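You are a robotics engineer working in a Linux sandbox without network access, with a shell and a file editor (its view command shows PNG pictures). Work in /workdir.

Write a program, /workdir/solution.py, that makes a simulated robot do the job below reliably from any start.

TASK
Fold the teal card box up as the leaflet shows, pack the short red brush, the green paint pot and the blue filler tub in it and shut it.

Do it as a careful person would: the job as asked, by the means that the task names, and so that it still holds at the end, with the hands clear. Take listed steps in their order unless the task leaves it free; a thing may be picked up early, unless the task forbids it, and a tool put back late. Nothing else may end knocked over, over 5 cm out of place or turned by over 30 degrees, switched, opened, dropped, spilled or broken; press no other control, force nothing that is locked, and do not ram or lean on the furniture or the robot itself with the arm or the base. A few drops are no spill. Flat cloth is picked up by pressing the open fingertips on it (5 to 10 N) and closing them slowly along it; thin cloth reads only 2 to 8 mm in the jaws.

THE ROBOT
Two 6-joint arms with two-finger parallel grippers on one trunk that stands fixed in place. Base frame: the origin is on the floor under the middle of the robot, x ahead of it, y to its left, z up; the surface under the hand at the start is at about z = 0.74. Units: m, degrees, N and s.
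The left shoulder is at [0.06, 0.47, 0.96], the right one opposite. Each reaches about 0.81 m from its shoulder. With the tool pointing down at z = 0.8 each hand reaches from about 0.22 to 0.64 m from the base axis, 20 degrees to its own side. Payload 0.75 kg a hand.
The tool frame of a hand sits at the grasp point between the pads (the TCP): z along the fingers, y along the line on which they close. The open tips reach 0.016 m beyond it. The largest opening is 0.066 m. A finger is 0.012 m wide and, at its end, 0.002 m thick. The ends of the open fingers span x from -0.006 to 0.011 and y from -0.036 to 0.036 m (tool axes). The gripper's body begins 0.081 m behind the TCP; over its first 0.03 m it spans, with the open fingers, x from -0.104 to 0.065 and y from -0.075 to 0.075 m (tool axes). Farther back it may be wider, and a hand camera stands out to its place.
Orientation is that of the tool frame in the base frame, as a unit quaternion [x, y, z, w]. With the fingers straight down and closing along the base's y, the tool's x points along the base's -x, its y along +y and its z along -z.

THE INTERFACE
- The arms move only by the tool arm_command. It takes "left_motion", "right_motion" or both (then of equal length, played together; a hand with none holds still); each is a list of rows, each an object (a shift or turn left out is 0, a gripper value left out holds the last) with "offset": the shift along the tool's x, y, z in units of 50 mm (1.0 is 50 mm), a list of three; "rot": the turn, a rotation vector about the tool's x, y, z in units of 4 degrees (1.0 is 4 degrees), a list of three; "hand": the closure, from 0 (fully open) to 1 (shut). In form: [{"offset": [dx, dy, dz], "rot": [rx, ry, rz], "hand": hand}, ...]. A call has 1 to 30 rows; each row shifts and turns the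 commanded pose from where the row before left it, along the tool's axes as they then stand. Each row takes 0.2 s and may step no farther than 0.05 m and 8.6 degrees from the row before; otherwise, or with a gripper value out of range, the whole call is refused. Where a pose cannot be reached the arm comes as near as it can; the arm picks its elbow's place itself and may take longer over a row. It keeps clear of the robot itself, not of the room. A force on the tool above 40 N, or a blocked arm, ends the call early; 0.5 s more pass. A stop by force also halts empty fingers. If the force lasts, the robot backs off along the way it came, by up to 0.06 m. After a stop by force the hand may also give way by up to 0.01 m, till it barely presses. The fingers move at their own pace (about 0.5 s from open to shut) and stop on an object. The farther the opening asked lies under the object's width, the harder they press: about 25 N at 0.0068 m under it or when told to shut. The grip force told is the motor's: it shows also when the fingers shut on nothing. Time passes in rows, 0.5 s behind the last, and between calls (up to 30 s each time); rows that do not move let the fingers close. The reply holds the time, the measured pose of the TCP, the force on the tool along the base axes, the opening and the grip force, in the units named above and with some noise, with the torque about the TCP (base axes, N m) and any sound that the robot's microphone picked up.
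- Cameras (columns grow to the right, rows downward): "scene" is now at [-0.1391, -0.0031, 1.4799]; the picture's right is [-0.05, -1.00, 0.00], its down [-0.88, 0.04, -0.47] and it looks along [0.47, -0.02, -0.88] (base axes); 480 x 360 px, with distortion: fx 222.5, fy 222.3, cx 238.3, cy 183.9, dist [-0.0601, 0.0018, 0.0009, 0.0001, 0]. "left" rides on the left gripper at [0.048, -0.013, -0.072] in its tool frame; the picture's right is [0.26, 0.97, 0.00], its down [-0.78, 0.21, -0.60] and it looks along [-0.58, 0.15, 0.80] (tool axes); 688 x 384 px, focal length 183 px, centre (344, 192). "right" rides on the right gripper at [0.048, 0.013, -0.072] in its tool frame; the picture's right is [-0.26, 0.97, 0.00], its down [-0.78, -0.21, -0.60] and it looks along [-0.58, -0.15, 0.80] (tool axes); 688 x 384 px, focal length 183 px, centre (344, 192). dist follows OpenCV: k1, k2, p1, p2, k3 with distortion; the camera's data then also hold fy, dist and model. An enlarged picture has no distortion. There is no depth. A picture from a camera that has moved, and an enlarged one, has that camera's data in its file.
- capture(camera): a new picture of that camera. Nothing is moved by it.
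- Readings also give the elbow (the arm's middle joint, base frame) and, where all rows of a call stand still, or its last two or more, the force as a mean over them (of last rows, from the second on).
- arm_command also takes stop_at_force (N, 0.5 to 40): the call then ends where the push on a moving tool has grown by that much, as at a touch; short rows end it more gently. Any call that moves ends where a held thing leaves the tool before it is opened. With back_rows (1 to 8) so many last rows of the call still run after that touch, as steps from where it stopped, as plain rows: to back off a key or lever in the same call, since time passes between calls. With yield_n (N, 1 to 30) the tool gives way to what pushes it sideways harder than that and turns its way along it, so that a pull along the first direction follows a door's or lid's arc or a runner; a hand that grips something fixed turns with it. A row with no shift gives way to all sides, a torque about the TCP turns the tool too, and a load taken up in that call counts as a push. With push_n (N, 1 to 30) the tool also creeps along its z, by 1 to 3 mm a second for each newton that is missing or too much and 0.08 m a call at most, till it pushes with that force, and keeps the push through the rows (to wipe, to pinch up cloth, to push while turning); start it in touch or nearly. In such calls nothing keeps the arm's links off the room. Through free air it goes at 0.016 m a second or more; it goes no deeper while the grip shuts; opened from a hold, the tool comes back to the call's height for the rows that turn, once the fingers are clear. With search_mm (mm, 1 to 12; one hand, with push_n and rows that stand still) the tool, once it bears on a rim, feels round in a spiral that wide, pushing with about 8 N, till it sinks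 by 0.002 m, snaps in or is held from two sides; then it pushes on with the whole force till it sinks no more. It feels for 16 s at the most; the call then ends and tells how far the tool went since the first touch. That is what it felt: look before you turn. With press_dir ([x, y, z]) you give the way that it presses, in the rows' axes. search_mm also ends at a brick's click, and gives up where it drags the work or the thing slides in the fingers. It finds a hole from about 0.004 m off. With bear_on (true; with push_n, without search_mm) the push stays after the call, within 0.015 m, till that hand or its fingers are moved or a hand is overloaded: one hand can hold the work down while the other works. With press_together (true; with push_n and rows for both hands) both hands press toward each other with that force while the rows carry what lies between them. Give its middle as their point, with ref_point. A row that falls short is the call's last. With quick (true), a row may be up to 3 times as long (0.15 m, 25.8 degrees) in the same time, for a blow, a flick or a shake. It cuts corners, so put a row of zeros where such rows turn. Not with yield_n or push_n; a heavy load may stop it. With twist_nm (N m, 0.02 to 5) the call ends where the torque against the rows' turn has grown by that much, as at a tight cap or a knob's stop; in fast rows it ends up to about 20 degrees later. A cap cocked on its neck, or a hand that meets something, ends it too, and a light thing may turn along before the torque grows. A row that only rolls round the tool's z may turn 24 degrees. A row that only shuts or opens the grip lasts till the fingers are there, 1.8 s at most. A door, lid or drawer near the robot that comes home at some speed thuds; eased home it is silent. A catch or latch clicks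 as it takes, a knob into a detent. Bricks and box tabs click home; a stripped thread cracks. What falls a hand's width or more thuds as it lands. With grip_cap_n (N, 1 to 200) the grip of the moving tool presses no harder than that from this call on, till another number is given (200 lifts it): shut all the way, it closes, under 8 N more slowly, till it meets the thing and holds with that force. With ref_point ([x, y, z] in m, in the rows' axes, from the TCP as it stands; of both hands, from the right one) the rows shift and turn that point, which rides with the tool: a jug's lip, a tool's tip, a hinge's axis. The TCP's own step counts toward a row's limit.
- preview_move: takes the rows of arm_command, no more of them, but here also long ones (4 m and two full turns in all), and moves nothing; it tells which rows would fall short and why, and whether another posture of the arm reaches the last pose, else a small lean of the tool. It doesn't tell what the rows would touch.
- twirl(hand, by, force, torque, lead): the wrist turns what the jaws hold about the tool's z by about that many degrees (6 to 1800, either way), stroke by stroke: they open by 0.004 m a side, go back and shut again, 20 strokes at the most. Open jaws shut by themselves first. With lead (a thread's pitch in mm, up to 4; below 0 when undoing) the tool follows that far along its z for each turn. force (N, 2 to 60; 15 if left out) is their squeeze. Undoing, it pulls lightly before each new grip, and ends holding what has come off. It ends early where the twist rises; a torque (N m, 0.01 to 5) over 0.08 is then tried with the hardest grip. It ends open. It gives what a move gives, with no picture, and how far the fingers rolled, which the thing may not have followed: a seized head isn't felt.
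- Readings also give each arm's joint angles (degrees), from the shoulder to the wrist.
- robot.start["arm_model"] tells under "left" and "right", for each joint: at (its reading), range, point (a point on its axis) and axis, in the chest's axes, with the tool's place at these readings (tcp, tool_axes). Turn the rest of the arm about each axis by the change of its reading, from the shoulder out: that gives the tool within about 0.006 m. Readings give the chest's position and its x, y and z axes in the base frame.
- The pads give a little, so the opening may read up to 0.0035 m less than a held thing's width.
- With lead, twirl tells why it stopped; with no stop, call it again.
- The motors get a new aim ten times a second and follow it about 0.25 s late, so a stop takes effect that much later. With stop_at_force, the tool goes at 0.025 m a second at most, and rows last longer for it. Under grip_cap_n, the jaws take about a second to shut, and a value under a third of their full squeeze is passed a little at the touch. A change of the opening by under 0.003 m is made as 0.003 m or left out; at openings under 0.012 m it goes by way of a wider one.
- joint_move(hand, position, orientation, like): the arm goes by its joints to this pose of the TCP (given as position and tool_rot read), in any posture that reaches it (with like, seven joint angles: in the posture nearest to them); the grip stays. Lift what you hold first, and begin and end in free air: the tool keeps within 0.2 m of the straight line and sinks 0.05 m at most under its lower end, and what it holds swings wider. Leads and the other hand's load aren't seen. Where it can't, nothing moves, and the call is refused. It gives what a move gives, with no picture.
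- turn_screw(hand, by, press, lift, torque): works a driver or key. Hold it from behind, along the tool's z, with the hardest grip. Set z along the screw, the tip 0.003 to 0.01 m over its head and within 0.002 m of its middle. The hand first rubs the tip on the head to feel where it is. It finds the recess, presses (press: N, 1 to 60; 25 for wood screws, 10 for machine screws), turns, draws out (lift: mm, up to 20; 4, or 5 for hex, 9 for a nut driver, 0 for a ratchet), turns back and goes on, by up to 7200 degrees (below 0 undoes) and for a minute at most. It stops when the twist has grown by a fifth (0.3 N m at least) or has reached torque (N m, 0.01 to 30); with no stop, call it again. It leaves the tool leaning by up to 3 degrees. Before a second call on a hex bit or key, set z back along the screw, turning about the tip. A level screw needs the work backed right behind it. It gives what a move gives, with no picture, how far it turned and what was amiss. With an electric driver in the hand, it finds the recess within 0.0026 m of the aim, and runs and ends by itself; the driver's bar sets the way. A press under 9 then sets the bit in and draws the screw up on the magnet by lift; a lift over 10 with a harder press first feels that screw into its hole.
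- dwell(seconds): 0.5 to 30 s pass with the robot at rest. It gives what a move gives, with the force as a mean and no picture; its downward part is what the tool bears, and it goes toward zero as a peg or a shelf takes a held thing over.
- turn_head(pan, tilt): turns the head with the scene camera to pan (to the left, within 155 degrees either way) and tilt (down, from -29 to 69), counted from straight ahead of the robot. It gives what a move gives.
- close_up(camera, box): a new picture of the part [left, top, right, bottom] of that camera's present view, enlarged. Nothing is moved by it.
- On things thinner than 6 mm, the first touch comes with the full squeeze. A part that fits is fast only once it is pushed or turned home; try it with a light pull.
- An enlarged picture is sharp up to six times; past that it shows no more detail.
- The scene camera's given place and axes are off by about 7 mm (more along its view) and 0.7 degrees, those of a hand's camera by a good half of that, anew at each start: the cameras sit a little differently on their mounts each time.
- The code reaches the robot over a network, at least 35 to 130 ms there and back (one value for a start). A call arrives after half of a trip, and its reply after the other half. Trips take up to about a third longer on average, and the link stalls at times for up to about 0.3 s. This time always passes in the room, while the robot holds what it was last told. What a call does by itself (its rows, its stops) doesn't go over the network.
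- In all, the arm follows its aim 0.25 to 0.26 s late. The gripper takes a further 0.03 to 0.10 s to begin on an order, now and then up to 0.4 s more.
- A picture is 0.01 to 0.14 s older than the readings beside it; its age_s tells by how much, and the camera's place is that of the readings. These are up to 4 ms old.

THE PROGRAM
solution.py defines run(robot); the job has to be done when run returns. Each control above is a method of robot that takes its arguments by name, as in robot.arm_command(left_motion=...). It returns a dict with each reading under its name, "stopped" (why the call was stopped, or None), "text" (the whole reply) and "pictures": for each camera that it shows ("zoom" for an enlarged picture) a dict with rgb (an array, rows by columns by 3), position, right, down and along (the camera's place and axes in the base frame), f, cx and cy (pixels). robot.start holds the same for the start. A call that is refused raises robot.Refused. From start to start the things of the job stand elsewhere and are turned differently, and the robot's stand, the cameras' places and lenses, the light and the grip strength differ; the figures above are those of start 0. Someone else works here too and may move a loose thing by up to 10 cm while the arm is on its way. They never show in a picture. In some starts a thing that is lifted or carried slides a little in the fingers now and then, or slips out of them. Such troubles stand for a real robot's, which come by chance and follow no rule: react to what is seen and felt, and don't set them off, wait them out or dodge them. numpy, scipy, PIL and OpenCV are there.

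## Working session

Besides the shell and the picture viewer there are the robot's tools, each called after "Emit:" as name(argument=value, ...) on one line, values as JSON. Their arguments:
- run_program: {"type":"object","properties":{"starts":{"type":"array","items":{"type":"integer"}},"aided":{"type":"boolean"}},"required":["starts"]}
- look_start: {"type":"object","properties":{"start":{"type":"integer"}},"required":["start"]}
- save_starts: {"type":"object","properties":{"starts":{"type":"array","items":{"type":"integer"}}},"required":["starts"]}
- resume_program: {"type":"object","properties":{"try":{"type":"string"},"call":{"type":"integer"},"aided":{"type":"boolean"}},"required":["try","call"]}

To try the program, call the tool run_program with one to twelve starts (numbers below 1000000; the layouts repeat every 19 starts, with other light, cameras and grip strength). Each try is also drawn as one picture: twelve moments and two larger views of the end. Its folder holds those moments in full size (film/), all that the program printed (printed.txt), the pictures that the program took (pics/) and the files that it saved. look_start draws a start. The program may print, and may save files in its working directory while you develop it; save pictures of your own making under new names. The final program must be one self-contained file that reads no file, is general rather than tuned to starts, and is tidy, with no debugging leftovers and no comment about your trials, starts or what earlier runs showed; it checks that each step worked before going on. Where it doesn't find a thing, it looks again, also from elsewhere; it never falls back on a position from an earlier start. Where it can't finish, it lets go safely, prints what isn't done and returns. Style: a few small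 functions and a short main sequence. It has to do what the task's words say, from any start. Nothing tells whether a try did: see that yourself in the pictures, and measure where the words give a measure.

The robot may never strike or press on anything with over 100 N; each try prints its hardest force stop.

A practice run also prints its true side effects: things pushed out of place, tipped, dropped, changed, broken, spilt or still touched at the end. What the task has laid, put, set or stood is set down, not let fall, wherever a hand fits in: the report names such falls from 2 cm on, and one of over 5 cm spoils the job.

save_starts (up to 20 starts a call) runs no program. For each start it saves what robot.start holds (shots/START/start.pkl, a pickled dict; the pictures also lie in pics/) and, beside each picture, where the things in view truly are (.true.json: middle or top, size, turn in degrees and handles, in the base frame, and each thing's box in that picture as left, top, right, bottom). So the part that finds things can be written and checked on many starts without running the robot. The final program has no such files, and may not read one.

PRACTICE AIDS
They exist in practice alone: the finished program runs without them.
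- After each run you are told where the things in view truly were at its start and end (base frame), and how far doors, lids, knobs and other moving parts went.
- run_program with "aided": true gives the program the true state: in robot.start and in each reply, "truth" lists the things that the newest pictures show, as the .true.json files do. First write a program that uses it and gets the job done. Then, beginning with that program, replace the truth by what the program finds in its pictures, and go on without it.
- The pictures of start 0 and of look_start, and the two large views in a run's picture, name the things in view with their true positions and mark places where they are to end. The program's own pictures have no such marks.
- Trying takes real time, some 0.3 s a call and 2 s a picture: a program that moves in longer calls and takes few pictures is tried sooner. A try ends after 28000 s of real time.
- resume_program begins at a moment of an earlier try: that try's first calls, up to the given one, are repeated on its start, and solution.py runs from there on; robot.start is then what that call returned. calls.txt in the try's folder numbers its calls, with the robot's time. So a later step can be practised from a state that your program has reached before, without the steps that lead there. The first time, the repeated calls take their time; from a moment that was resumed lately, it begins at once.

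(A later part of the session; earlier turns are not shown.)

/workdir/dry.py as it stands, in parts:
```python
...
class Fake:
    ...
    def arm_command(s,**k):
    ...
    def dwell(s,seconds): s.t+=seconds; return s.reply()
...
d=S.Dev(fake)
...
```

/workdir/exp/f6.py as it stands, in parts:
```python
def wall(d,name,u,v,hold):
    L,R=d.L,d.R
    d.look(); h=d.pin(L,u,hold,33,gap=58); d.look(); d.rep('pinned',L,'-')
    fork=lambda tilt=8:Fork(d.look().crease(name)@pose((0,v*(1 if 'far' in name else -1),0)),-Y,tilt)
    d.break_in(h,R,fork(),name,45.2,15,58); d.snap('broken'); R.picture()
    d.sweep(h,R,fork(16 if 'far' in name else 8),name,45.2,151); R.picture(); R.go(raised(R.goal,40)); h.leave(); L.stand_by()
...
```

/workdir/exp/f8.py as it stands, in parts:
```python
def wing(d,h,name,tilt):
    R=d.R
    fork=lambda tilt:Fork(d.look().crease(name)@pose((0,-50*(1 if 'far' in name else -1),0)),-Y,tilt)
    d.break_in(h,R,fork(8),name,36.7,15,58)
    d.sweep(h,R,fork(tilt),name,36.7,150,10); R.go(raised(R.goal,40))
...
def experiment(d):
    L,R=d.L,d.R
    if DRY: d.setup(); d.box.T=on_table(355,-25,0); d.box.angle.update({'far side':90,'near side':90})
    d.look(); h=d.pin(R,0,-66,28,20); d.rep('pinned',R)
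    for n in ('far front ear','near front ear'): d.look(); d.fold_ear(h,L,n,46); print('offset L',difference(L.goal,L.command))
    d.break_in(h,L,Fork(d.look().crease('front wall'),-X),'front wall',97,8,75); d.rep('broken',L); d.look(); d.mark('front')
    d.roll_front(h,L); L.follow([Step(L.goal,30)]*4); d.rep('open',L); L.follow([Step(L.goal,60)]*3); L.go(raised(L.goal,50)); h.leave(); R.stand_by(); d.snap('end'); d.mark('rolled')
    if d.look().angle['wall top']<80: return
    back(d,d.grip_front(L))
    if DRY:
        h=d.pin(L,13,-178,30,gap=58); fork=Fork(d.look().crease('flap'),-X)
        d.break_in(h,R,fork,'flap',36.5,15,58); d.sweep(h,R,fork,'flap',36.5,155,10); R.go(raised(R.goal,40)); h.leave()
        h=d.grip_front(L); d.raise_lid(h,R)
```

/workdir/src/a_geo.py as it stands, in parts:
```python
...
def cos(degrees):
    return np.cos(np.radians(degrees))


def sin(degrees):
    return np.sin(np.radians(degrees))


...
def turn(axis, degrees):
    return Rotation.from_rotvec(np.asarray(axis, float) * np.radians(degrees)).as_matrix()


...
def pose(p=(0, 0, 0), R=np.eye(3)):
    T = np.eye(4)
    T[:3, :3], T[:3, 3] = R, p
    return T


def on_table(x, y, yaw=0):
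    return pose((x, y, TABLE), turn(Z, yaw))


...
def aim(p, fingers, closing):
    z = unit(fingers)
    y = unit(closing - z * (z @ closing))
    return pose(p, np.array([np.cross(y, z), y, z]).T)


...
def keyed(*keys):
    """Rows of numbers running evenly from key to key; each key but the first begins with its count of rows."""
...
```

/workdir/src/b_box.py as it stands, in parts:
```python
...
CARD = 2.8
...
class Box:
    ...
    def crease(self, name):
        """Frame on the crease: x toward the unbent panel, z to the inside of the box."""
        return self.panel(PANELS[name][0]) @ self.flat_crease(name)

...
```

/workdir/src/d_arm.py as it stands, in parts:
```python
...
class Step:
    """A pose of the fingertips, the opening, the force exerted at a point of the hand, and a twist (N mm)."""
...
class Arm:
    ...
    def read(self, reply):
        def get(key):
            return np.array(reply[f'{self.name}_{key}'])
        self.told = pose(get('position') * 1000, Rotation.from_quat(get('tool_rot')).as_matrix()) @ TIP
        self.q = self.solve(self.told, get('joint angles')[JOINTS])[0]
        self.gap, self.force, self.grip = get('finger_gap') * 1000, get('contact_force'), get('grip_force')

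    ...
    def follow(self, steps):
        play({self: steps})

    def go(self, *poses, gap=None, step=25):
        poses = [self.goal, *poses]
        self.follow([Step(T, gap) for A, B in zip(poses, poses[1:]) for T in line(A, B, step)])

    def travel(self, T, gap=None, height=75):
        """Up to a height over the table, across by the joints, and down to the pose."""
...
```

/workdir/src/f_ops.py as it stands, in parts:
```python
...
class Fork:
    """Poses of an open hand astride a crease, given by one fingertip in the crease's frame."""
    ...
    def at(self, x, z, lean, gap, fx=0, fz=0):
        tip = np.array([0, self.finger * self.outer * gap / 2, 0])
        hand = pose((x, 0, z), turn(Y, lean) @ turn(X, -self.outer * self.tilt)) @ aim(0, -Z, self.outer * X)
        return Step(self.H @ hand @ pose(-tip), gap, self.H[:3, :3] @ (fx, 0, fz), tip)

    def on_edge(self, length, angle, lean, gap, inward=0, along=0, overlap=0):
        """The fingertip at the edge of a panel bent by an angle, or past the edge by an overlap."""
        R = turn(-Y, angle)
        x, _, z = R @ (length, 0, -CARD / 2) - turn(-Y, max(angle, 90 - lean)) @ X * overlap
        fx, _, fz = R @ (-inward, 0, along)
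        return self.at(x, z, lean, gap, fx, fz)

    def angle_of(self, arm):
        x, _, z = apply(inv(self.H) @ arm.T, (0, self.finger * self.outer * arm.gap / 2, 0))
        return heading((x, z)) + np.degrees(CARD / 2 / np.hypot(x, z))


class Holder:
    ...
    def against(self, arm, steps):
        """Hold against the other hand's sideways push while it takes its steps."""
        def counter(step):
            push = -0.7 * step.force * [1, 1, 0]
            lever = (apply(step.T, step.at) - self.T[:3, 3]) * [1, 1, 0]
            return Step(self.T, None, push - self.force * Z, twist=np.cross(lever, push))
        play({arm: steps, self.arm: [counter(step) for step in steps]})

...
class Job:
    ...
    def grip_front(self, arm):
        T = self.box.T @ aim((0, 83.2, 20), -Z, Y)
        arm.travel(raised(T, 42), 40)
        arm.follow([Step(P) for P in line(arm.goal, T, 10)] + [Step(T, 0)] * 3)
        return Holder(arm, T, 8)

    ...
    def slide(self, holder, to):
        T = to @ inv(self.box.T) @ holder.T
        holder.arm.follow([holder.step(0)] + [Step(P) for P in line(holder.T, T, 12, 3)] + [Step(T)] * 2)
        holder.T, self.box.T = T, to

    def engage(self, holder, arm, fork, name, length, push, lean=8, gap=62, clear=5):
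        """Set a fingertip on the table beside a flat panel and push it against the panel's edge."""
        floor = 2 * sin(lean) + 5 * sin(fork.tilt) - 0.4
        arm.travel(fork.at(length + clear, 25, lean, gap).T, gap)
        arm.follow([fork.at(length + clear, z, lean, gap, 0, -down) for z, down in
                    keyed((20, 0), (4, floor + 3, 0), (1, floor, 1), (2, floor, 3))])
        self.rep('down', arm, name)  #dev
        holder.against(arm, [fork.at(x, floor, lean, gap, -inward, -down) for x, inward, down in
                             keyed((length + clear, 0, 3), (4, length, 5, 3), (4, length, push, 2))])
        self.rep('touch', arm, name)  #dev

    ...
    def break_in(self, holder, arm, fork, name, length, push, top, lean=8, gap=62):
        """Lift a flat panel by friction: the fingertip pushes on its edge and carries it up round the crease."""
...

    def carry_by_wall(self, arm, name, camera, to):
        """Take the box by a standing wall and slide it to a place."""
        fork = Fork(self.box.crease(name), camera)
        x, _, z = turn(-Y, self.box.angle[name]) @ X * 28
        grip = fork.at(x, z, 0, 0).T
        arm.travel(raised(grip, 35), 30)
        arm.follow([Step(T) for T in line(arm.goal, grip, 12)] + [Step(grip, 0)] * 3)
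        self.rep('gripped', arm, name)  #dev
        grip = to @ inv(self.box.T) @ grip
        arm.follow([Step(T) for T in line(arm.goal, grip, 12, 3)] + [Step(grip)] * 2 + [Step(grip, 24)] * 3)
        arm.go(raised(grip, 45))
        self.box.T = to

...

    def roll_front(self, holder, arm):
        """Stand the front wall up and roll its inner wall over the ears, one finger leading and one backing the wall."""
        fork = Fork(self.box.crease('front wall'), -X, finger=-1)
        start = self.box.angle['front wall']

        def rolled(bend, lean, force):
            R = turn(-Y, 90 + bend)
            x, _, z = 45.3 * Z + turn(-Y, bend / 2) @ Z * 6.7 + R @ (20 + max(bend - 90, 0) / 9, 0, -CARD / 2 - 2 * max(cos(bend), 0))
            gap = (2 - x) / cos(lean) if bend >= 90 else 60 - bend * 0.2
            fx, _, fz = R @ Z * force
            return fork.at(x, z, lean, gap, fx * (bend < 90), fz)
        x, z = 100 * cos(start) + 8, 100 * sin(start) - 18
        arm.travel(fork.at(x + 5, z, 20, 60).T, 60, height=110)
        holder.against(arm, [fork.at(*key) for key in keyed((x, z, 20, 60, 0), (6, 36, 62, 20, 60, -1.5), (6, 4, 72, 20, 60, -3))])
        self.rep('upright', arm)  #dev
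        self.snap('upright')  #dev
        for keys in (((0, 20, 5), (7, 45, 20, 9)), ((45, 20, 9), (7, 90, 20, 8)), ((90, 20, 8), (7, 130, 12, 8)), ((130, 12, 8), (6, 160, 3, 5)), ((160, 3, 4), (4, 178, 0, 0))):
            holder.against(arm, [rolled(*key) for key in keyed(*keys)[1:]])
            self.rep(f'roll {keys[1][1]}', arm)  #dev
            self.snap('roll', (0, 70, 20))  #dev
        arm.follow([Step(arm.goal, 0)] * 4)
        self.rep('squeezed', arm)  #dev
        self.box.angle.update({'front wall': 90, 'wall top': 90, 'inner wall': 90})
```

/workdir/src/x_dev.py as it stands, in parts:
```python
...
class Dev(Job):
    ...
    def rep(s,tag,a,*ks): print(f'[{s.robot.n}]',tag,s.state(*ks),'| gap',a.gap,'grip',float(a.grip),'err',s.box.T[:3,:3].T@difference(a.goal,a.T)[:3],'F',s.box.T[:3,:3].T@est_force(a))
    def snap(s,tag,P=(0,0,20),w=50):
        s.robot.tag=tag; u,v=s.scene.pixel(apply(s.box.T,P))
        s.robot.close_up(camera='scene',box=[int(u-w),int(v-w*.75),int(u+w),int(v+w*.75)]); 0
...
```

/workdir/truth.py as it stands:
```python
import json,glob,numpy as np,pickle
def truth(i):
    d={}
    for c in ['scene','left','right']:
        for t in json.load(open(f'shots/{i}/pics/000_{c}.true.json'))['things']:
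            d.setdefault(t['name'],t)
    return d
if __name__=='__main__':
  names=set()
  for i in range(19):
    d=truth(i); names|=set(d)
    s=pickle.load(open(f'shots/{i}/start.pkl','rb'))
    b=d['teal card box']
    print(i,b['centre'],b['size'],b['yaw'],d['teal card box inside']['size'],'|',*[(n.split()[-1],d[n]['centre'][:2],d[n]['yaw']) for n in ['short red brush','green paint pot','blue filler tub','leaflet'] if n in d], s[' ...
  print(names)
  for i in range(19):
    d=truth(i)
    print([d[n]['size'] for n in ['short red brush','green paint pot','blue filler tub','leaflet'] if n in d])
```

Emit:
resume_program(try="024_start0", call=109, aided=true)

```text
start 0: the program ran to its end; ended at 331 s after 23 calls; force stops 1, the hardest at 51 N; side effects: kit box is still touched; picture: runs/025_start0/film.png
truly, at the start (base frame, m): teal card box middle [0.324, -0.05, 0.741], turned -160.0 degrees; short red brush middle [0.38, 0.311, 0.748], turned -38.0 degrees; teal card box inside top [0.325, -0.051, 0.743], turned -160.0 degrees; green paint pot middle [0.413, 0.16, 0.757], turned 0.0 degrees; blue filler tub middle [0.491, 0.271, 0.754], turned 42.0 degrees; teal card box left front ear middle [0.388, 0.093, 0.742], turned to -0.0 degrees (shut 90.0, open 0.0); teal card box inner wall middle [0.269, 0.101, 0.742], turned to -0.0 degrees (shut 90.0, open 0.0); teal card box wall top middle [0.278, 0.077, 0.742], turned to -0.0 degrees (shut 90.0, open 0.0); teal card box right side middle [0.222, -0.087, 0.741], turned to 0.0 degrees (shut 90.0, open 0.0); leaflet middle [0.644, 0.089, 0.873], turned -90.0 degrees; teal card box front wall middle [0.287, 0.053, 0.742], turned to 0.0 degrees (shut 90.0, open 0.0);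 teal card box back wall middle [0.362, -0.152, 0.741], turned to 0.0 degrees (shut 90.0, open 0.0); teal card box right front ear middle [0.183, 0.018, 0.742], turned to 0.0 degrees (shut 90.0, open 0.0); teal card box right back ear middle [0.259, -0.189, 0.741], turned to 0.0 degrees (shut 90.0, open 0.0); teal card box left side middle [0.427, -0.012, 0.741], turned to 0.0 degrees (shut 90.0, open 0.0); teal card box left back ear middle [0.464, -0.114, 0.742], turned to 0.0 degrees (shut 90.0, open 0.0)
truly, at the end (base frame, m): teal card box middle [0.356, -0.023, 0.741], turned 179.0 degrees; short red brush middle [0.38, 0.311, 0.748], turned -38.0 degrees; teal card box inside top [0.356, -0.025, 0.743], turned 179.0 degrees; green paint pot middle [0.289, 0.228, 0.757], turned 0.0 degrees; blue filler tub middle [0.491, 0.271, 0.754], turned 42.0 degrees; teal card box back wall middle [0.355, -0.132, 0.742], turned to 0.1 degrees (shut 90.0, open 0.0); teal card box inner wall middle [0.357, 0.137, 0.752], turned to -0.9 degrees (shut 90.0, open 0.0); teal card box wall top middle [0.357, 0.112, 0.749], turned to -1.3 degrees (shut 90.0, open 0.0); teal card box left back ear middle [0.459, -0.126, 0.763], turned to -41.4 degrees (shut 90.0, open 0.0); teal card box right back ear middle [0.251, -0.125, 0.763], turned to -39.8 degrees (shut 90.0, open 0.0); teal card box left side middle [0.443, -0.024, 0.764], turned to 88.0 degrees (shut 90.0, open 0.0); teal card box right side middle [0.268, -0.022, 0.764], turned to 86.9 degrees (shut 90.0, open 0.0); teal card box front wall middle [0.357, 0.086, 0.745], turned to 8.6 degrees (shut 90.0, open 0.0); teal card box lid middle [0.354, -0.236, 0.742], turned to -0.2 degrees (shut 90.0, open 0.0); teal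 card box left front ear middle [0.416, 0.061, 0.765], turned to 87.8 degrees (shut 90.0, open 0.0); teal card box right front ear middle [0.298, 0.061, 0.766], turned to 89.1 degrees (shut 90.0, open 0.0)
truly, parts that move: teal card box left front ear turns from 90 (shut) to 0 (open) degrees: -0 at the start, -75 to 148.5 on the way, 87.8 at the end; teal card box inner wall turns from 90 (shut) to 0 (open) degrees: -0 at the start, -0.9 to -0 on the way, -0.9 at the end; teal card box wall top turns from 90 (shut) to 0 (open) degrees: -0 at the start, -1.3 to -0 on the way, -1.3 at the end; teal card box right side turns from 90 (shut) to 0 (open) degrees: 0 at the start, 0 to 158.4 on the way, 86.9 at the end; teal card box front wall turns from 90 (shut) to 0 (open) degrees: 0 at the start, 0 to 8.6 on the way, 8.6 at the end; teal card box back wall turns from 90 (shut) to 0 (open) degrees: 0 at the start, -0.2 to 0.3 on the way, 0.1 at the end; teal card box right front ear turns from 90 (shut) to 0 (open) degrees: 0 at the start, -71.3 to 150.9 on the way, 89.1 at the end; teal card box right back ear turns from 90 (shut) to 0 (open) degrees: 0 at the start, -71.3 to 0.5 on the way, -39.8 at the end
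```

```bash
cd /workdir; ./o; ./v last 4 0.6 z
```

```text
[111] pinned box [355.7 -23.2   0.1] [-0.  -0.  -0.6] fS=90 fF=-41 fB=-42 nS=90 nF=-40 nB=-40 | gap 40.1 grip 0.7 err [1.2 0.5 0.9] F [ -2.2  -2.8 -17.7]
[113] 40 box [355.7 -23.3   0.1] [ 0.1 -0.  -0.6] fS=90 fF=43 | gap 43.9 grip 0.0 err [-0.8 -1.4 -0. ] F [-4.1  3.8  4. ]
[114] top box [355.6 -23.3   0.1] [ 0.1 -0.  -0.6] fS=90 fF=148 | gap 23.0 grip 0.0 err [3.4 1.8 1.7] F [ 0.3 -1.1  0.4]
[116] held box [355.7 -23.4   0.1] [ 0.1 -0.  -0.6] fS=89 fF=148 | gap 23.0 grip 0.0 err [3.4 1.8 1.7] F [ 0.3 -1.1  0.4]
[118] rest box [355.7 -23.4   0.1] [ 0.1  0.  -0.6] fS=88 fF=88 | gap 23.0 grip 0.0 err [ 0.8  1.6 -1.4] F [-3.3  3.3  7.3]
offset L [ 7.6 -7.7 16.7 -0.6 -5.5 -5. ]
[120] 40 box [355.7 -23.5   0.1] [ 0.1  0.  -0.5] nS=90 nF=40 | gap 43.7 grip 0.2 err [-0.1  0.3  0.5] F [0.3 0.  1.1]
[121] top box [355.7 -23.5   0.1] [ 0.1  0.  -0.5] nS=91 nF=151 | gap 22.9 grip 0.1 err [-2.1 -2.1  0.8] F [-0.8 -0.6 -0.2]
[123] held box [355.7 -23.5   0.1] [ 0.1  0.  -0.5] nS=90 nF=151 | gap 22.9 grip 0.1 err [-2.1 -2.1  0.8] F [-0.8 -0.6 -0.2]
[125] rest box [355.7 -23.5   0.1] [ 0.1  0.  -0.5] nS=87 nF=89 | gap 23.0 grip 0.0 err [0.3 0.7 1. ] F [ 1.6 -3.5 -3.2]
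offset L [  5.7 -12.2  16.2  -0.9  -5.1  -5.5]
[127] down box [355.7 -23.5   0.1] [ 0.1  0.  -0.5] F=0 | gap 62.1 grip 0.2 err [-1.3  0.9  0.8] F [ 0.2  0.3 -2.8]
[128] touch box [355.7 -23.6   0.2] [ 0.1  0.  -0.5] F=0 | gap 63.7 grip 4.4 err [-2.6 -2.9  0.9] F [  3.2 -11.   -6.8]
[129] up box [355.8 -23.5   0.1] [ 0.   0.  -0.5] F=8 | gap 61.9 grip 0.1 err [-8.7 -4.7 -4.9] F [ 1.  -2.4 -1.1]
[130] off box [355.8 -23.5   0.1] [ 0.   0.  -0.5] F=8 | gap 61.9 grip 0.0 err [1.6 1.  1.1] F [-0.1 -1.2 -0.8]
[130] broken box [355.8 -23.5   0.1] [ 0.   0.  -0.5] F=8 T=-1 fS=88 fF=88 fB=-41 nS=87 nF=89 nB=-40 | gap 61.9 grip 0.0 err [1.6 1.  1.1] F [-0.1 -1.2 -0.8]
== MARK front call 131 t 327.8
STOPPED 132 stopped in row 13 (left hand): the force on the tool passed its limit at 51 N (the readings are from after the stop); the commanded pose is now the measured one
TEXT 132 stopped in row 13 (left hand): the force on the tool passed its limit at 51 N (the readings are from after the stop); the commanded pose is now the measured one
ve(); R.stand_by(); d.snap('end'); d.mark('rolled')
    ~~~~~~~~~~~~^^^^^
  File "solution.py", line 641, in roll_front
    arm.travel(fork.at(x + 5, z, 20, 60).T, 60, height=110)
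    ~~~~~~~~~~^^^^^^^^^^^^^^^^^^^^^^^^^^^^^^^^^^^^^^^^^^^^^
  File "solution.py", line 375, in travel
    self.follow([Step(P) for P in line(A, up, 20)] + [Step(P, gap) for P in across + line(over, T, 20)])
    ~~~~~~~~~~~^^^^^^^^^^^^^^^^^^^^^^^^^^^^^^^^^^^^^^^^^^^^^^^^^^^^^^^^^^^^^^^^^^^^^^^^^^^^^^^^^^^^^^^^^
  File "solution.py", line 361, in follow
    play({self: steps})
    ~~~~^^^^^^^^^^^^^^^
  File "solution.py", line 455, in play
    raise Trouble(f'a move fell short: {reply["stopped"] or "out of reach"}')
<run_path>.Trouble: a move fell short: stopped in row 13 (left hand): the force on the tool passed its limit at 51 N (the readings are from after the stop); the commanded pose is now the measured one

runs/025_start0 4
```

```bash
cd /workdir && python3 - <<'E'
s=open('src/f_ops.py').read()
s=s.replace('''        tip = np.array([0, self.finger * self.outer * gap / 2, 0])
        hand = pose((x, 0, z),''','''        tip = np.array([0, self.finger * self.outer * gap / 2, 0])
        floor = (2 + (gap + 2) * (self.finger < 0)) * sin(lean) + 5 * sin(self.tilt) - 0.4
        hand = pose((x, 0, max(z, floor)),''')
a=s.index('    def engage'); b=s.index('    def carry_by_wall')
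s=s[:a]+'''    def break_in(self, holder, arm, fork, name, length, push, top=32, lean=8, gap=62):
        """Lift a flat panel a little by friction: the fingertip pushes on its edge and carries it up."""
        clear = length + 5
        arm.travel(fork.at(clear, 25, lean, gap).T, gap)
        arm.follow([fork.at(clear, z, lean, gap, 0, -down) for z, down in keyed((20, 0), (4, 4, 0), (1, 0, 1), (2, 0, 3))])
        holder.against(arm, [fork.at(x, 0, lean, gap, -inward, -down) for x, inward, down in
                             keyed((clear, 0, 3), (4, length, 5, 3), (4, length, push, 1))])
        self.rep('touch', arm, name)  #dev
        lift = 250 / length
        holder.against(arm, [fork.on_edge(length, angle, lean, gap, push * inward, lift * along) for angle, inward, along in
                             keyed((2, 1, 0.6), (5, 16, 1, 1), (4, top, 0.9, 0.6), (5, top, 0.9, 0.6))])
        self.rep('up', arm, name)  #dev
        holder.against(arm, [fork.on_edge(r, top, lean, gap, push * inward) for r, inward in
                             keyed((length, 0.5), (2, length + 2, 0), (2, clear / cos(top) + 2, 0))])
        self.rep('off', arm, name)  #dev

    def get_under(self, holder, arm, fork, length, lean, gap, push):
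        """Bring the fingertip down beside a panel that stands a little off the table, and push it under the edge."""
        arm.go(fork.at(length + 7, 6, lean, gap).T, gap=gap, step=8)
        holder.against(arm, [fork.at(x, 0, lean, gap, -inward, -down) for x, inward, down in
                             keyed((length + 7, 0, 1), (2, length + 6, 0, 2), (4, length - 3, push, 1))])

    def sweep(self, holder, arm, fork, name, length, top, overlap=12, lean=20, hold=10):
        """Fold a panel over with a fingertip behind it, and hold it there while the crease sets."""
        self.get_under(holder, arm, fork, length, 8, 60, 6)
        self.rep('under', arm, name)  #dev
        path = keyed((12, 8, 60, 7, 2, 6), (4, 30, 8, 60, 4, 4, overlap), (4, 55, 10, 50, 2, 4, overlap),
                     (5, 85, 14, 36, 0, 4.5, overlap), (10, top, lean, 24, 0, 6, overlap))
        holder.against(arm, [fork.on_edge(length, *key) for key in path])
        self.rep(f'top {fork.angle_of(arm):.0f}', arm, name)  #dev
        more = np.clip(top - fork.angle_of(arm), -8, 15)
        holder.against(arm, [fork.on_edge(length, top + more, lean, 24, 0, 6, overlap)] * 2)
        self.rep(f'top {fork.angle_of(arm):.0f}', arm, name)  #dev
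        self.snap('top')  #dev
        self.robot.dwell(seconds=hold)
        self.rep('held', arm, name)  #dev
        holder.against(arm, [fork.on_edge(length, a, lean, 24, 0, along, overlap) for a, along in keyed((top, 5), (7, 0.55 * top, 0))])
        self.rep('rest', arm, name)  #dev
        self.box.angle[name] = 0.665 * (top - 11)

    def raise_lid(self, holder, arm, length=210, lean=25):
        fork = Fork(self.box.crease('back wall'), -X)
        self.break_in(holder, arm, fork, 'back wall', length, 8, 28, lean)
        self.get_under(holder, arm, fork, length, lean, 62, 2)
        self.rep('under', arm)  #dev
        holder.against(arm, [fork.on_edge(length, angle, lean, 62, *rest) for angle, *rest in
                             keyed((5, 3, 1, 15), (8, 30, 1, 1, 25), (16, 90, 0, 1.2, 25))])
        self.rep('lid', arm)  #dev
        self.snap('lid', (0, -120, 80), 80)  #dev
        self.robot.dwell(seconds=6)
        self.rep('held', arm)  #dev
        holder.against(arm, [fork.on_edge(length, angle, lean, 62, 0, along, 25) for angle, along in keyed((90, 1), (12, 42, 0))])
        arm.go(pose(-30 * Y) @ arm.goal, pose(80 * Z - 30 * Y) @ arm.goal)
        self.rep('rest', arm)  #dev
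        self.box.angle['back wall'] = 52

'''+s[b:]
s=s.replace("""        start = self.box.angle['front wall']
""","")
s=s.replace("""        x, z = 100 * cos(start) + 8, 100 * sin(start) - 18
        arm.travel(fork.at(x + 5, z, 20, 60).T, 60, height=110)
        holder.against(arm, [fork.at(*key) for key in keyed((x, z, 20, 60, 0), (6, 36, 62, 20, 60, -1.5), (6, 4, 72, 20, 60, -3))])
""","""        arm.go(fork.at(112, 40, 8, 0).T, gap=0)
        self.get_under(holder, arm, fork, 97, 8, 0, 3)
        self.rep('under', arm)  #dev
        holder.against(arm, [fork.at(*key) for key in keyed((90, 4, 8, 0, -4, 1), (5, 76, 32, 20, 10, -2, 2),
                                                            (6, 40, 62, 20, 50, -1.5, 1), (6, 4, 72, 20, 60, -3, 0))])
""")
open('src/f_ops.py','w').write(s)
s=open('exp/f8.py').read()
s=s.replace("36.7,15,58)","36.7,15)").replace("97,8,75)","97,9)").replace("36.5,15,58)","36.5,15)").replace("h=d.grip_front(L); d.raise_lid","h=d.grip_front(L); d.slide(h,on_table(360,20)); d.raise_lid")
open('exp/f8.py','w').write(s)
E
./mk f8 && ./dry.py 0 ; ./mk f8 024 sides
```

```text
  !! right travel:375/setup:723 J5=20 q [ 47.  18. 117.  42.  20.  60.]
  !! right travel:375/setup:723 J5=20 q [48. 44. 68. 18. 83. 23.]
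[0. 0. 0. 0. 0. 0. 0. 0. 0. 0. 0. 0.]
[0. 0. 0. 0. 0. 0. 0. 0. 0. 0. 0. 0.]
  !! left fold_ear:620 hands=14 q [ 48.  47.  74.  17.  51. -51.]
  !! left fold_ear:625 hands=14 q [ 45.  42.  86.  19.  46. -57.]
offset L [ 9.9 -5.  22.  -1.8 -1.9  0.6]
  !! left fold_ear:620 hands=14 q [ 57.  38.  93.   8.  34. -40.]
  !! left fold_ear:625 hands=14 q [ 54.  33. 104.  12.  29. -46.]
offset L [ 8.9 -6.7 19.  -2.  -1.6  0.5]
== mark front t 106.5
== mark rolled t 137.8
  !! right fold_ear:620/back:749 hands=13 q [ 44.  41.  87.  19.  46. -58.]
  !! right fold_ear:625/back:749 hands=13 q [ 40.  38.  95.  21.  43. -64.]
  !! right fold_ear:620/back:749 hands=13 q [ 54.  32. 106.  12.  28. -47.]
  !! right fold_ear:625/back:749 hands=13 q [ 50.  28. 114.  16.  25. -54.]
== mark backears t 193.8
  !! right travel:375/break_in:537/wing:745 hands=26 q [ 33.  39.  86.  13.  58. -63.]
  !! right break_in:538/wing:745/back:751 hands=29 q [ 33.  42.  86.  13.  55. -64.]
  !! left break_in:539/wing:745/back:751 hands=28 q [ 59.  58.  60.  25.  38. -47.]
  !! left break_in:543/wing:745/back:751 hands=28 q [ 59.  58.  60.  25.  38. -47.]
  !! left break_in:546/wing:745/back:751 hands=29 q [ 59.  58.  60.  25.  38. -47.]
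  !! left get_under:553/sweep:558/wing:746 platform=12 q [ 56.  64.  48.  24.  45. -48.]
  !! left sweep:562/wing:746/back:754 hands=28 J5=17 q [ 56.  64.  48.  24.  45. -48.]
  !! left sweep:565/wing:746/back:754 hands=29 J5=17 q [ 56.  64.  48.  24.  45. -48.]
  !! left sweep:570/wing:746/back:754 hands=29 J5=17 q [ 56.  64.  48.  24.  45. -48.]
== mark wings t 297.3
  !! left __init__:490/pin:517 body-box=9near back ear q [ 55.  60.  55.  25.  43. -51.]
  !! left break_in:539 body-box=9near back ear q [ 55.  60.  55.  25.  43. -51.]
  !! left break_in:543 body-box=9near back ear q [ 55.  60.  55.  25.  43. -51.]
  !! left break_in:546 body-box=9near back ear q [ 55.  60.  55.  25.  43. -51.]
  !! left get_under:553/sweep:558 body-box=9near back ear q [ 55.  60.  55.  25.  43. -51.]
  !! left sweep:562 hands=21 body-box=9near back ear q [ 55.  60.  55.  25.  43. -51.]
  !! left sweep:565 hands=23 body-box=9near back ear q [ 55.  60.  55.  25.  43. -51.]
  !! left sweep:570 hands=23 body-box=9near back ear q [ 55.  60.  55.  25.  43. -51.]
  !! left leave:509 body-box=9near back ear q [ 55.  57.  55.  24.  45. -49.]
 time 386
024_start0 call 109
```

Emit:
resume_program(try="024_start0", call=109, aided=true)

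```text
start 0: the program ran to its end; ended at 357 s after 45 calls; force stops 0; side effects: none; picture: runs/026_start0/film.png
truly, at the start (base frame, m): teal card box middle [0.324, -0.05, 0.741], turned -160.0 degrees; short red brush middle [0.38, 0.311, 0.748], turned -38.0 degrees; teal card box inside top [0.325, -0.051, 0.743], turned -160.0 degrees; green paint pot middle [0.413, 0.16, 0.757], turned 0.0 degrees; blue filler tub middle [0.491, 0.271, 0.754], turned 42.0 degrees; teal card box left front ear middle [0.388, 0.093, 0.742], turned to -0.0 degrees (shut 90.0, open 0.0); teal card box inner wall middle [0.269, 0.101, 0.742], turned to -0.0 degrees (shut 90.0, open 0.0); teal card box wall top middle [0.278, 0.077, 0.742], turned to -0.0 degrees (shut 90.0, open 0.0); teal card box right side middle [0.222, -0.087, 0.741], turned to 0.0 degrees (shut 90.0, open 0.0); leaflet middle [0.644, 0.089, 0.873], turned -90.0 degrees; teal card box front wall middle [0.287, 0.053, 0.742], turned to 0.0 degrees (shut 90.0, open 0.0); teal card box back wall middle [0.362, -0.152, 0.741], turned to 0.0 degrees (shut 90.0, open 0.0); teal card box right front ear middle [0.183, 0.018, 0.742], turned to 0.0 degrees (shut 90.0, open 0.0); teal card box right back ear middle [0.259, -0.189, 0.741], turned to 0.0 degrees (shut 90.0, open 0.0); teal card box left side middle [0.427, -0.012, 0.741], turned to 0.0 degrees (shut 90.0, open 0.0); teal card box left back ear middle [0.464, -0.114, 0.742], turned to 0.0 degrees (shut 90.0, open 0.0)
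truly, at the end (base frame, m): teal card box middle [0.358, -0.024, 0.741], turned 179.0 degrees; short red brush middle [0.38, 0.311, 0.748], turned -38.0 degrees; teal card box inside top [0.358, -0.026, 0.743], turned 179.0 degrees; green paint pot middle [0.289, 0.228, 0.757], turned 0.0 degrees; blue filler tub middle [0.491, 0.271, 0.754], turned 42.0 degrees; teal card box inner wall middle [0.36, 0.075, 0.798], turned to 29.0 degrees (shut 90.0, open 0.0); teal card box wall top middle [0.36, 0.091, 0.779], turned to 55.1 degrees (shut 90.0, open 0.0); teal card box front wall middle [0.36, 0.077, 0.759], turned to 49.3 degrees (shut 90.0, open 0.0); teal card box right front ear middle [0.302, 0.06, 0.763], turned to 89.2 degrees (shut 90.0, open 0.0); teal card box left front ear middle [0.417, 0.059, 0.763], turned to 88.3 degrees (shut 90.0, open 0.0); teal card box right side middle [0.272, -0.023, 0.764], turned to 91.7 degrees (shut 90.0, open 0.0); teal card box left side middle [0.444, -0.026, 0.764], turned to 91.5 degrees (shut 90.0, open 0.0); teal card box lid flap middle [0.352, -0.337, 0.742], turned to 0.1 degrees (shut 90.0, open 0.0); teal card box lid middle [0.354, -0.238, 0.742], turned to -0.1 degrees (shut 90.0, open 0.0); teal card box right lid wing middle [0.254, -0.239, 0.742], turned to 0.2 degrees (shut 90.0, open 0.0); teal card box left lid wing middle [0.453, -0.242, 0.742], turned to 0.2 degrees (shut 90.0, open 0.0)
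truly, parts that move: teal card box left front ear turns from 90 (shut) to 0 (open) degrees: -0 at the start, -41.3 to 149 on the way, 88.3 at the end; teal card box inner wall turns from 90 (shut) to 0 (open) degrees: -0 at the start, -0.7 to 56.3 on the way, 29 at the end; teal card box wall top turns from 90 (shut) to 0 (open) degrees: -0 at the start, -1.1 to 98.7 on the way, 55.1 at the end; teal card box right side turns from 90 (shut) to 0 (open) degrees: 0 at the start, 0 to 92.1 on the way, 91.7 at the end; teal card box front wall turns from 90 (shut) to 0 (open) degrees: 0 at the start, 0 to 90.6 on the way, 49.3 at the end; teal card box back wall turns from 90 (shut) to 0 (open) degrees: 0 at the start, 0 to 0.4 on the way, 0.1 at the end; teal card box right front ear turns from 90 (shut) to 0 (open) degrees: 0 at the start, -39.8 to 151 on the way, 89.2 at the end; teal card box right back ear turns from 90 (shut) to 0 (open) degrees: 0 at the start, -39.8 to 0 on the way, -39.7 at the end
```

```bash
cd /workdir; ./o; ./v last 4 0.6 z
```

```text
[111] pinned box [355.8 -23.1   0.1] [ 0.  -0.  -0.5] fS=90 fF=-41 fB=-42 nS=90 nF=-40 nB=-40 | gap 40.1 grip 0.7 err [ 2.9 -0.2  1. ] F [ -3.   -2.9 -16.8]
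[113] 40 box [355.8 -23.1   0.1] [ 0.1 -0.  -0.5] fS=90 fF=43 | gap 43.9 grip 0.5 err [-0.7 -1.2 -0.1] F [-0.9 -0.4  0.9]
[114] top box [355.8 -23.1   0.1] [ 0.1 -0.  -0.5] fS=90 fF=148 | gap 22.9 grip 0.0 err [2.4 2.5 1.7] F [ 1.8 -2.8 -2.2]
[116] held box [355.8 -23.1   0.1] [ 0.1 -0.  -0.5] fS=90 fF=149 | gap 22.9 grip 0.0 err [2.4 2.5 1.7] F [ 1.8 -2.8 -2.2]
[118] rest box [355.8 -23.2   0.1] [ 0.1  0.  -0.5] fS=88 fF=88 | gap 23.0 grip 0.0 err [ 0.4  1.2 -1.9] F [-4.3  5.1  7.3]
offset L [ 7.6 -7.7 16.7 -0.6 -5.5 -5. ]
[120] 40 box [355.8 -23.3   0.1] [ 0.1  0.  -0.5] nS=90 nF=40 | gap 43.7 grip 0.4 err [0.7 0.5 0.1] F [-3.1  5.1  7.1]
[121] top box [355.8 -23.3   0.1] [ 0.1  0.  -0.5] nS=90 nF=151 | gap 22.9 grip 0.0 err [-2.3 -2.3  0.9] F [-1.5  0.8  1.4]
[123] held box [355.7 -23.3   0.1] [ 0.1  0.  -0.5] nS=89 nF=151 | gap 22.9 grip 0.0 err [-2.3 -2.3  0.9] F [-1.5  0.8  1.4]
[125] rest box [355.7 -23.3   0.1] [ 0.1  0.  -0.5] nS=87 nF=89 | gap 22.9 grip 0.0 err [0.1 0.7 0.8] F [ 2.6 -4.8 -4.9]
offset L [  5.7 -12.3  16.2  -0.9  -5.1  -5.5]
[128] touch box [355.7 -23.5   0.2] [ 0.1  0.  -0.5] F=0 | gap 63.7 grip 5.2 err [-1.5 -3.3  0.8] F [  4.3 -12.7  -9.7]
[129] up box [355.7 -23.6   0.1] [ 0.   0.  -0.5] F=21 | gap 62.8 grip 2.7 err [-2.1 -3.9  0.5] F [-1.5 -3.1 -0.5]
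[130] off box [355.7 -23.4   0.1] [ 0.1  0.  -0.5] F=4 | gap 61.9 grip 0.0 err [0.  0.6 0.4] F [-0.3  0.5  0.1]
[130] broken box [355.7 -23.4   0.1] [ 0.1  0.  -0.5] F=4 T=-1 fS=88 fF=88 fB=-41 nS=87 nF=89 nB=-40 | gap 61.9 grip 0.0 err [0.  0.6 0.4] F [-0.3  0.5  0.1]
== MARK front call 131 t 325.3
[134] under box [355.7 -23.5   0.1] [ 0.1  0.  -0.5] F=4 fS=88 fF=88 fB=-41 nS=87 nF=89 nB=-40 | gap 0.0 grip 19.4 err [0.8 4.  0.2] F [  4.6 -10.  -10.4]
[135] upright box [357.3 -25.4   0. ] [-0.   0.  -1.1] F=52 T=55 I=22 fS=88 fF=88 fB=-41 nS=87 nF=89 nB=-40 | gap 59.2 grip 0.1 err [ 2.9 -1.   1.9] F [-0.9 -2.1 -3.5]
[137] roll 45 box [357.4 -25.1   0.1] [ 0.  0. -1.] F=63 T=65 I=23 fS=88 fF=88 fB=-41 nS=87 nF=89 nB=-40 | gap 49.9 grip 0.0 err [-2.6 -3.2 -0.9] F [-1.5 -1.7 -6. ]
[139] roll 90 box [357.4 -24.9   0. ] [-0. -0. -1.] F=74 T=89 I=21 fS=90 fF=97 fB=-41 nS=91 nF=99 nB=-40 | gap 29.5 grip 3.4 err [-2.4  8.4 -5.3] F [ 3.6 -6.6 -9.2]
[141] roll 130 box [357.4 -24.9  -0.1] [-0.  0. -1.] F=82 T=86 I=26 fS=92 fF=89 fB=-41 nS=92 nF=103 nB=-40 | gap 29.2 grip 2.2 err [-2.   3.2  9.4] F [  5.6  -8.  -16.5]
[143] roll 160 box [357.6 -25.3  -0.1] [-0.1 -0.  -1. ] F=91 T=99 I=48 fS=92 fF=93 fB=-41 nS=92 nF=93 nB=-40 | gap 20.3 grip 3.8 err [ 0.3 -2.7  7.2] F [ 2.3 -2.9 -9.6]
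[145] roll 178 box [357.5 -25.3  -0.1] [-0.1 -0.  -1. ] F=90 T=99 I=56 fS=92 fF=92 fB=-41 nS=92 nF=92 nB=-40 | gap 17.3 grip 24.9 err [ 0.2 -5.4 10.5] F [ 0.8 -0.5 -7.3]
[147] squeezed box [357.6 -25.2  -0.1] [-0.1 -0.  -1. ] F=90 T=99 I=56 fS=92 fF=91 fB=-41 nS=92 nF=91 nB=-40 | gap 17.1 grip 24.9 err [ 0.2 -5.4 10.4] F [ 0.8 -0.9 -8.3]
[148] open box [357.6 -25.2  -0.2] [-0.1 -0.  -1.1] F=88 T=92 I=54 fS=92 fF=90 fB=-41 nS=92 nF=91 nB=-40 | gap 30.2 grip 0.7 err [ 0.  -6.4  5.9] F [-1.   2.  -4.1]
== MARK rolled call 154 t 357.2
runs/026_start0 12
```

View /workdir/pics/m.png

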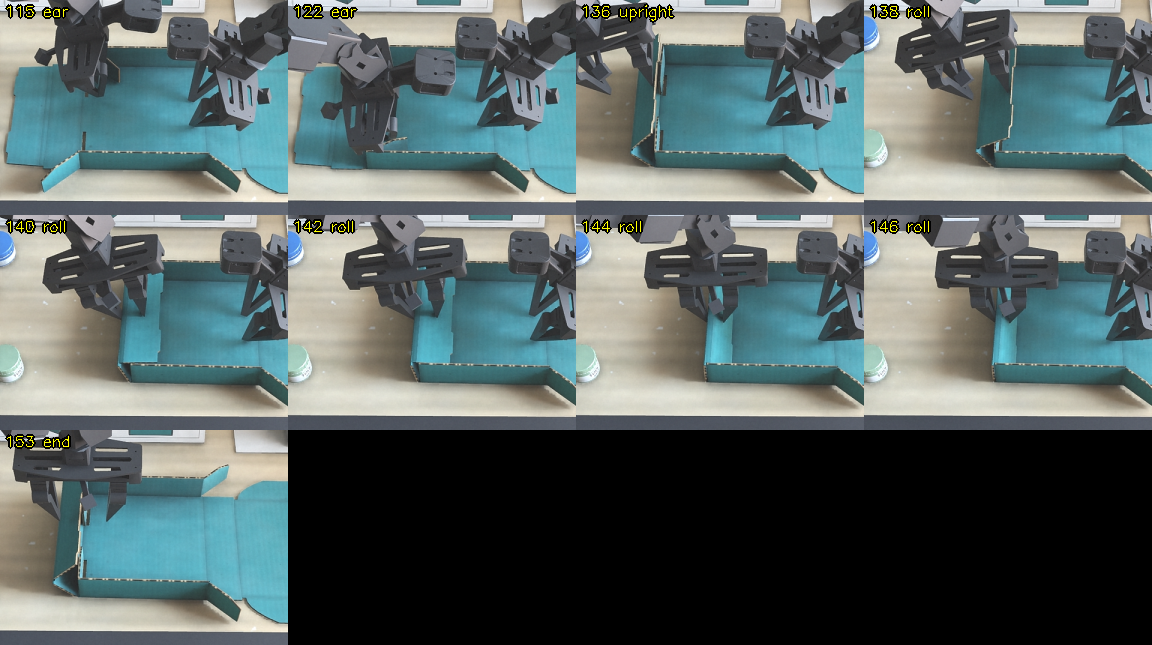

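```bash
cd /workdir && python3 - <<'E'
s=open('src/f_ops.py').read()
a=s.index('    def roll_front')
s=s[:a]+'''    def roll_front(self, holder, arm):
        """Stand the front wall up and roll its inner wall over the ears, one finger leading and one backing the wall."""
        fork = Fork(self.box.crease('front wall'), -X, finger=-1)

        def behind(r, angle, gap, force):
            R = turn(-Y, angle)
            (x, _, z), (fx, _, fz) = R @ (r, 0, -CARD / 2 - 2), R @ Z * force
            return fork.at(x, z, 20, gap, fx, fz)

        def rolled(bend, lean, force):
            R = turn(-Y, 90 + bend)
            x, _, z = 45.3 * Z + turn(-Y, min(bend / 2, 70)) @ Z * 6.7 + R @ (36, 0, -CARD / 2 - 2 * max(cos(bend), 0))
            gap = (2 - x) / cos(lean) if bend >= 90 else 60 - bend * 0.2
            fx, _, fz = R @ Z * force
            return fork.at(x, z, lean, gap, fx * (bend < 90), fz)
        arm.go(fork.at(112, 30, 20, 0).T, fork.at(108, 5, 20, 0).T, gap=0, step=8)
        holder.against(arm, [behind(*key) for key in keyed((106, 0, 0, 0), (3, 97, 2, 0, 0), (4, 94, 12, 0, 1.5), (4, 85, 30, 0, 2))])
        self.rep('under', arm)  #dev
        holder.against(arm, [behind(*key) for key in keyed((85, 30, 0, 2), (7, 62, 60, 0, 3), (7, 58, 90, 0, 5), (16, 58, 90, 0, 5))])
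        self.rep('upright', arm)  #dev
        holder.against(arm, [behind(*key) for key in keyed((58, 90, 0, 3), (2, 58, 84, 10, 0), (5, 88, 84, 60, 0), (2, 88, 90, 60, 2))])
        self.rep('upright', arm)  #dev
        self.snap('upright')  #dev
        for keys in (((0, 20, 4), (7, 45, 20, 6)), ((45, 20, 6), (7, 90, 20, 5)), ((90, 20, 5), (7, 130, 12, 5)), ((130, 12, 5), (6, 155, 3, 4)), ((155, 3, 4), (4, 178, 0, 0))):
            holder.against(arm, [rolled(*key) for key in keyed(*keys)[1:]])
            self.rep(f'roll {keys[1][1]}', arm, *FRONT)  #dev
            self.snap('roll', (0, 70, 20))  #dev
        T = self.box.T @ aim((0, 83.5, 14), -Z, Y)
        for _ in range(3):
            arm.follow([Step(T, 0)] * 6)
            self.rep('squeezed', arm, *FRONT)  #dev
        for down in (10, 20, 28):
            arm.follow([Step(T, 0, -down * Z)] * 6)
            self.rep(f'down {down}', arm, *FRONT)  #dev
        for cap in (14, 8):
            self.robot.arm_command(left_motion=[{'hand': 1}] * 6, grip_cap_n=cap)
            self.rep(f'cap {cap}', arm, *FRONT)  #dev
        arm.follow([Step(T, 0)] * 3)
        self.robot.arm_command(left_motion=[{'hand': 1}] * 2, grip_cap_n=200)
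        self.box.angle.update({'front wall': 90, 'wall top': 90, 'inner wall': 90})


FRONT = ('front wall', 'wall top', 'inner wall', 'far front ear', 'near front ear', 'far side', 'near side')
'''
open('src/f_ops.py','w').write(s)
s=open('exp/f8.py').read()
s=s.replace("97,9)","97,9,60)")
open('exp/f8.py','w').write(s)
E
./mk f8 && ./dry.py 0 | sed -n '/mark front/,/rolled/p'; ./mk f8 024 sides
```

```text
== mark front t 106.9
== mark rolled t 164.0
024_start0 call 109
```

Emit:
resume_program(try="024_start0", call=109, aided=true)

```text
start 0: the program ran to its end; ended at 349 s after 33 calls; force stops 1, the hardest at 40 N; side effects: kit box is still touched; kit box inner is still touched; picture: runs/027_start0/film.png
truly, at the start (base frame, m): teal card box middle [0.324, -0.05, 0.741], turned -160.0 degrees; short red brush middle [0.38, 0.311, 0.748], turned -38.0 degrees; teal card box inside top [0.325, -0.051, 0.743], turned -160.0 degrees; green paint pot middle [0.413, 0.16, 0.757], turned 0.0 degrees; blue filler tub middle [0.491, 0.271, 0.754], turned 42.0 degrees; teal card box left front ear middle [0.388, 0.093, 0.742], turned to -0.0 degrees (shut 90.0, open 0.0); teal card box inner wall middle [0.269, 0.101, 0.742], turned to -0.0 degrees (shut 90.0, open 0.0); teal card box wall top middle [0.278, 0.077, 0.742], turned to -0.0 degrees (shut 90.0, open 0.0); teal card box right side middle [0.222, -0.087, 0.741], turned to 0.0 degrees (shut 90.0, open 0.0); leaflet middle [0.644, 0.089, 0.873], turned -90.0 degrees; teal card box front wall middle [0.287, 0.053, 0.742], turned to 0.0 degrees (shut 90.0, open 0.0); teal card box back wall middle [0.362, -0.152, 0.741], turned to 0.0 degrees (shut 90.0, open 0.0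); teal card box right front ear middle [0.183, 0.018, 0.742], turned to 0.0 degrees (shut 90.0, open 0.0); teal card box right back ear middle [0.259, -0.189, 0.741], turned to 0.0 degrees (shut 90.0, open 0.0); teal card box left side middle [0.427, -0.012, 0.741], turned to 0.0 degrees (shut 90.0, open 0.0); teal card box left back ear middle [0.464, -0.114, 0.742], turned to 0.0 degrees (shut 90.0, open 0.0)
truly, at the end (base frame, m): teal card box middle [0.357, -0.024, 0.741], turned 179.0 degrees; short red brush middle [0.38, 0.311, 0.748], turned -38.0 degrees; teal card box inside top [0.357, -0.026, 0.743], turned 179.0 degrees; green paint pot middle [0.289, 0.228, 0.757], turned 0.0 degrees; blue filler tub middle [0.491, 0.271, 0.754], turned 42.0 degrees; teal card box inner wall middle [0.359, 0.066, 0.784], turned to 11.5 degrees (shut 90.0, open 0.0); teal card box back wall middle [0.355, -0.133, 0.742], turned to 0.2 degrees (shut 90.0, open 0.0); teal card box wall top middle [0.359, 0.09, 0.776], turned to 104.7 degrees (shut 90.0, open 0.0); teal card box front wall middle [0.359, 0.078, 0.758], turned to 46.8 degrees (shut 90.0, open 0.0); teal card box right front ear middle [0.3, 0.053, 0.764], turned to 103.9 degrees (shut 90.0, open 0.0); teal card box left front ear middle [0.417, 0.051, 0.764], turned to 103.5 degrees (shut 90.0, open 0.0); teal card box left back ear middle [0.459, -0.128, 0.764], turned to -41.4 degrees (shut 90.0, open 0.0); teal card box right back ear middle [0.253, -0.125, 0.764], turned to -39.7 degrees (shut 90.0, open 0.0); teal card box left side middle [0.444, -0.026, 0.764], turned to 89.8 degrees (shut 90.0, open 0.0); teal card box right side middle [0.271, -0.023, 0.764], turned to 89.5 degrees (shut 90.0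, open 0.0); teal card box lid middle [0.354, -0.237, 0.742], turned to -0.3 degrees (shut 90.0, open 0.0)
truly, parts that move: teal card box left front ear turns from 90 (shut) to 0 (open) degrees: -0 at the start, -41.3 to 150 on the way, 103.5 at the end; teal card box inner wall turns from 90 (shut) to 0 (open) degrees: -0 at the start, -1 to 16 on the way, 11.5 at the end; teal card box wall top turns from 90 (shut) to 0 (open) degrees: -0 at the start, -1.4 to 104.7 on the way, 104.7 at the end; teal card box right side turns from 90 (shut) to 0 (open) degrees: 0 at the start, 0 to 90.6 on the way, 89.5 at the end; teal card box front wall turns from 90 (shut) to 0 (open) degrees: 0 at the start, 0 to 61.6 on the way, 46.8 at the end; teal card box back wall turns from 90 (shut) to 0 (open) degrees: 0 at the start, 0 to 0.3 on the way, 0.2 at the end; teal card box right front ear turns from 90 (shut) to 0 (open) degrees: 0 at the start, -39.8 to 150.6 on the way, 103.9 at the end; teal card box right back ear turns from 90 (shut) to 0 (open) degrees: 0 at the start, -39.8 to 0 on the way, -39.7 at the end
```

```bash
cd /workdir; ./o | tail -n +11; ./v last 4 0.6 z
```

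```text
offset L [  5.7 -12.2  16.1  -0.9  -5.1  -5.5]
[128] touch box [356.1 -23.2   0.1] [ 0.1  0.1 -0.5] F=0 | gap 63.7 grip 4.6 err [-1.5 -2.9  0.9] F [  4.1 -12.6  -9.3]
[129] up box [356.1 -23.2   0.1] [ 0.   0.  -0.5] F=8 | gap 61.9 grip 0.1 err [-9.9 -7.9 -3.7] F [-0.3 -1.2  0.5]
[130] off box [356.1 -23.2   0.1] [-0.   0.  -0.5] F=8 | gap 61.9 grip 0.0 err [ 1.5  0.9 -0.2] F [ 0.6 -0.9 -1.7]
[130] broken box [356.1 -23.2   0.1] [-0.   0.  -0.5] F=8 T=-1? fS=88 fF=89 fB=-41 nS=87 nF=89 nB=-40 | gap 61.9 grip 0.0 err [ 1.5  0.9 -0.2] F [ 0.6 -0.9 -1.7]
== MARK front call 131 t 325.6
[133] under box [356.3 -23.4   0. ] [ 0.   0.  -0.6] F=22 T=8 I=7 fS=88 fF=89 fB=-41 nS=87 nF=89 nB=-40 | gap 0.0 grip 19.8 err [ 1.6  8.6 -1.6] F [  5.4 -10.5 -10.4]
[135] upright box [356.8 -24.   -0. ] [-0.   0.  -0.8] F=62 T=65 I=16 fS=88 fF=89 fB=-41 nS=87 nF=89 nB=-40 | gap 0.0 grip 18.9 err [ 2.6 -6.1  5.8] F [ 1.3 -6.6 -5. ]
[136] upright box [356.9 -23.9   0.1] [ 0.   0.  -0.9] F=32 T=35 I=7 fS=88 fF=89 fB=-41 nS=87 nF=89 nB=-40 | gap 59.8 grip 0.1 err [-3.3 -3.7  1.9] F [ 3.  -4.2 -1.9]
[138] roll 45 box [356.9 -23.9   0. ] [-0.   0.  -0.8] F=47 T=59 I=12 fS=88 fF=89 nS=87 nF=89 | gap 51.1 grip 0.4 err [-5.1 -2.6 -0.1] F [ 0.8 -3.6  0.7]
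[140] roll 90 box [357.  -23.9   0. ] [-0.   0.  -0.9] F=46 T=104 I=13 fS=90 fF=96 nS=90 nF=97 | gap 44.6 grip 1.6 err [-4.9  2.1  8.9] F [  9.1 -13.2 -17.4]
STOPPED 142 stopped in row 3 (left hand): the force on the tool passed its limit at 40 N (the readings are from after the stop); the commanded pose is now the measured one
TEXT 142 stopped in row 3 (left hand): the force on the tool passed its limit at 40 N (the readings are from after the stop); the commanded pose is now the measured one
, in experiment
    d.roll_front(h,L); L.follow([Step(L.goal,30)]*4); d.rep('open',L); L.follow([Step(L.goal,60)]*3); L.go(raised(L.goal,50)); h.leave(); R.stand_by(); d.snap('end'); d.mark('rolled')
    ~~~~~~~~~~~~^^^^^
  File "solution.py", line 654, in roll_front
    holder.against(arm, [rolled(*key) for key in keyed(*keys)[1:]])
    ~~~~~~~~~~~~~~^^^^^^^^^^^^^^^^^^^^^^^^^^^^^^^^^^^^^^^^^^^^^^^^^
  File "solution.py", line 501, in against
    play({arm: steps, self.arm: [counter(step) for step in steps]})
    ~~~~^^^^^^^^^^^^^^^^^^^^^^^^^^^^^^^^^^^^^^^^^^^^^^^^^^^^^^^^^^^
  File "solution.py", line 455, in play
    raise Trouble(f'a move fell short: {reply["stopped"] or "out of reach"}')
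<run_path>.Trouble: a move fell short: stopped in row 3 (left hand): the force on the tool passed its limit at 40 N (the readings are from after the stop); the commanded pose is now the measured one

runs/027_start0 8
```

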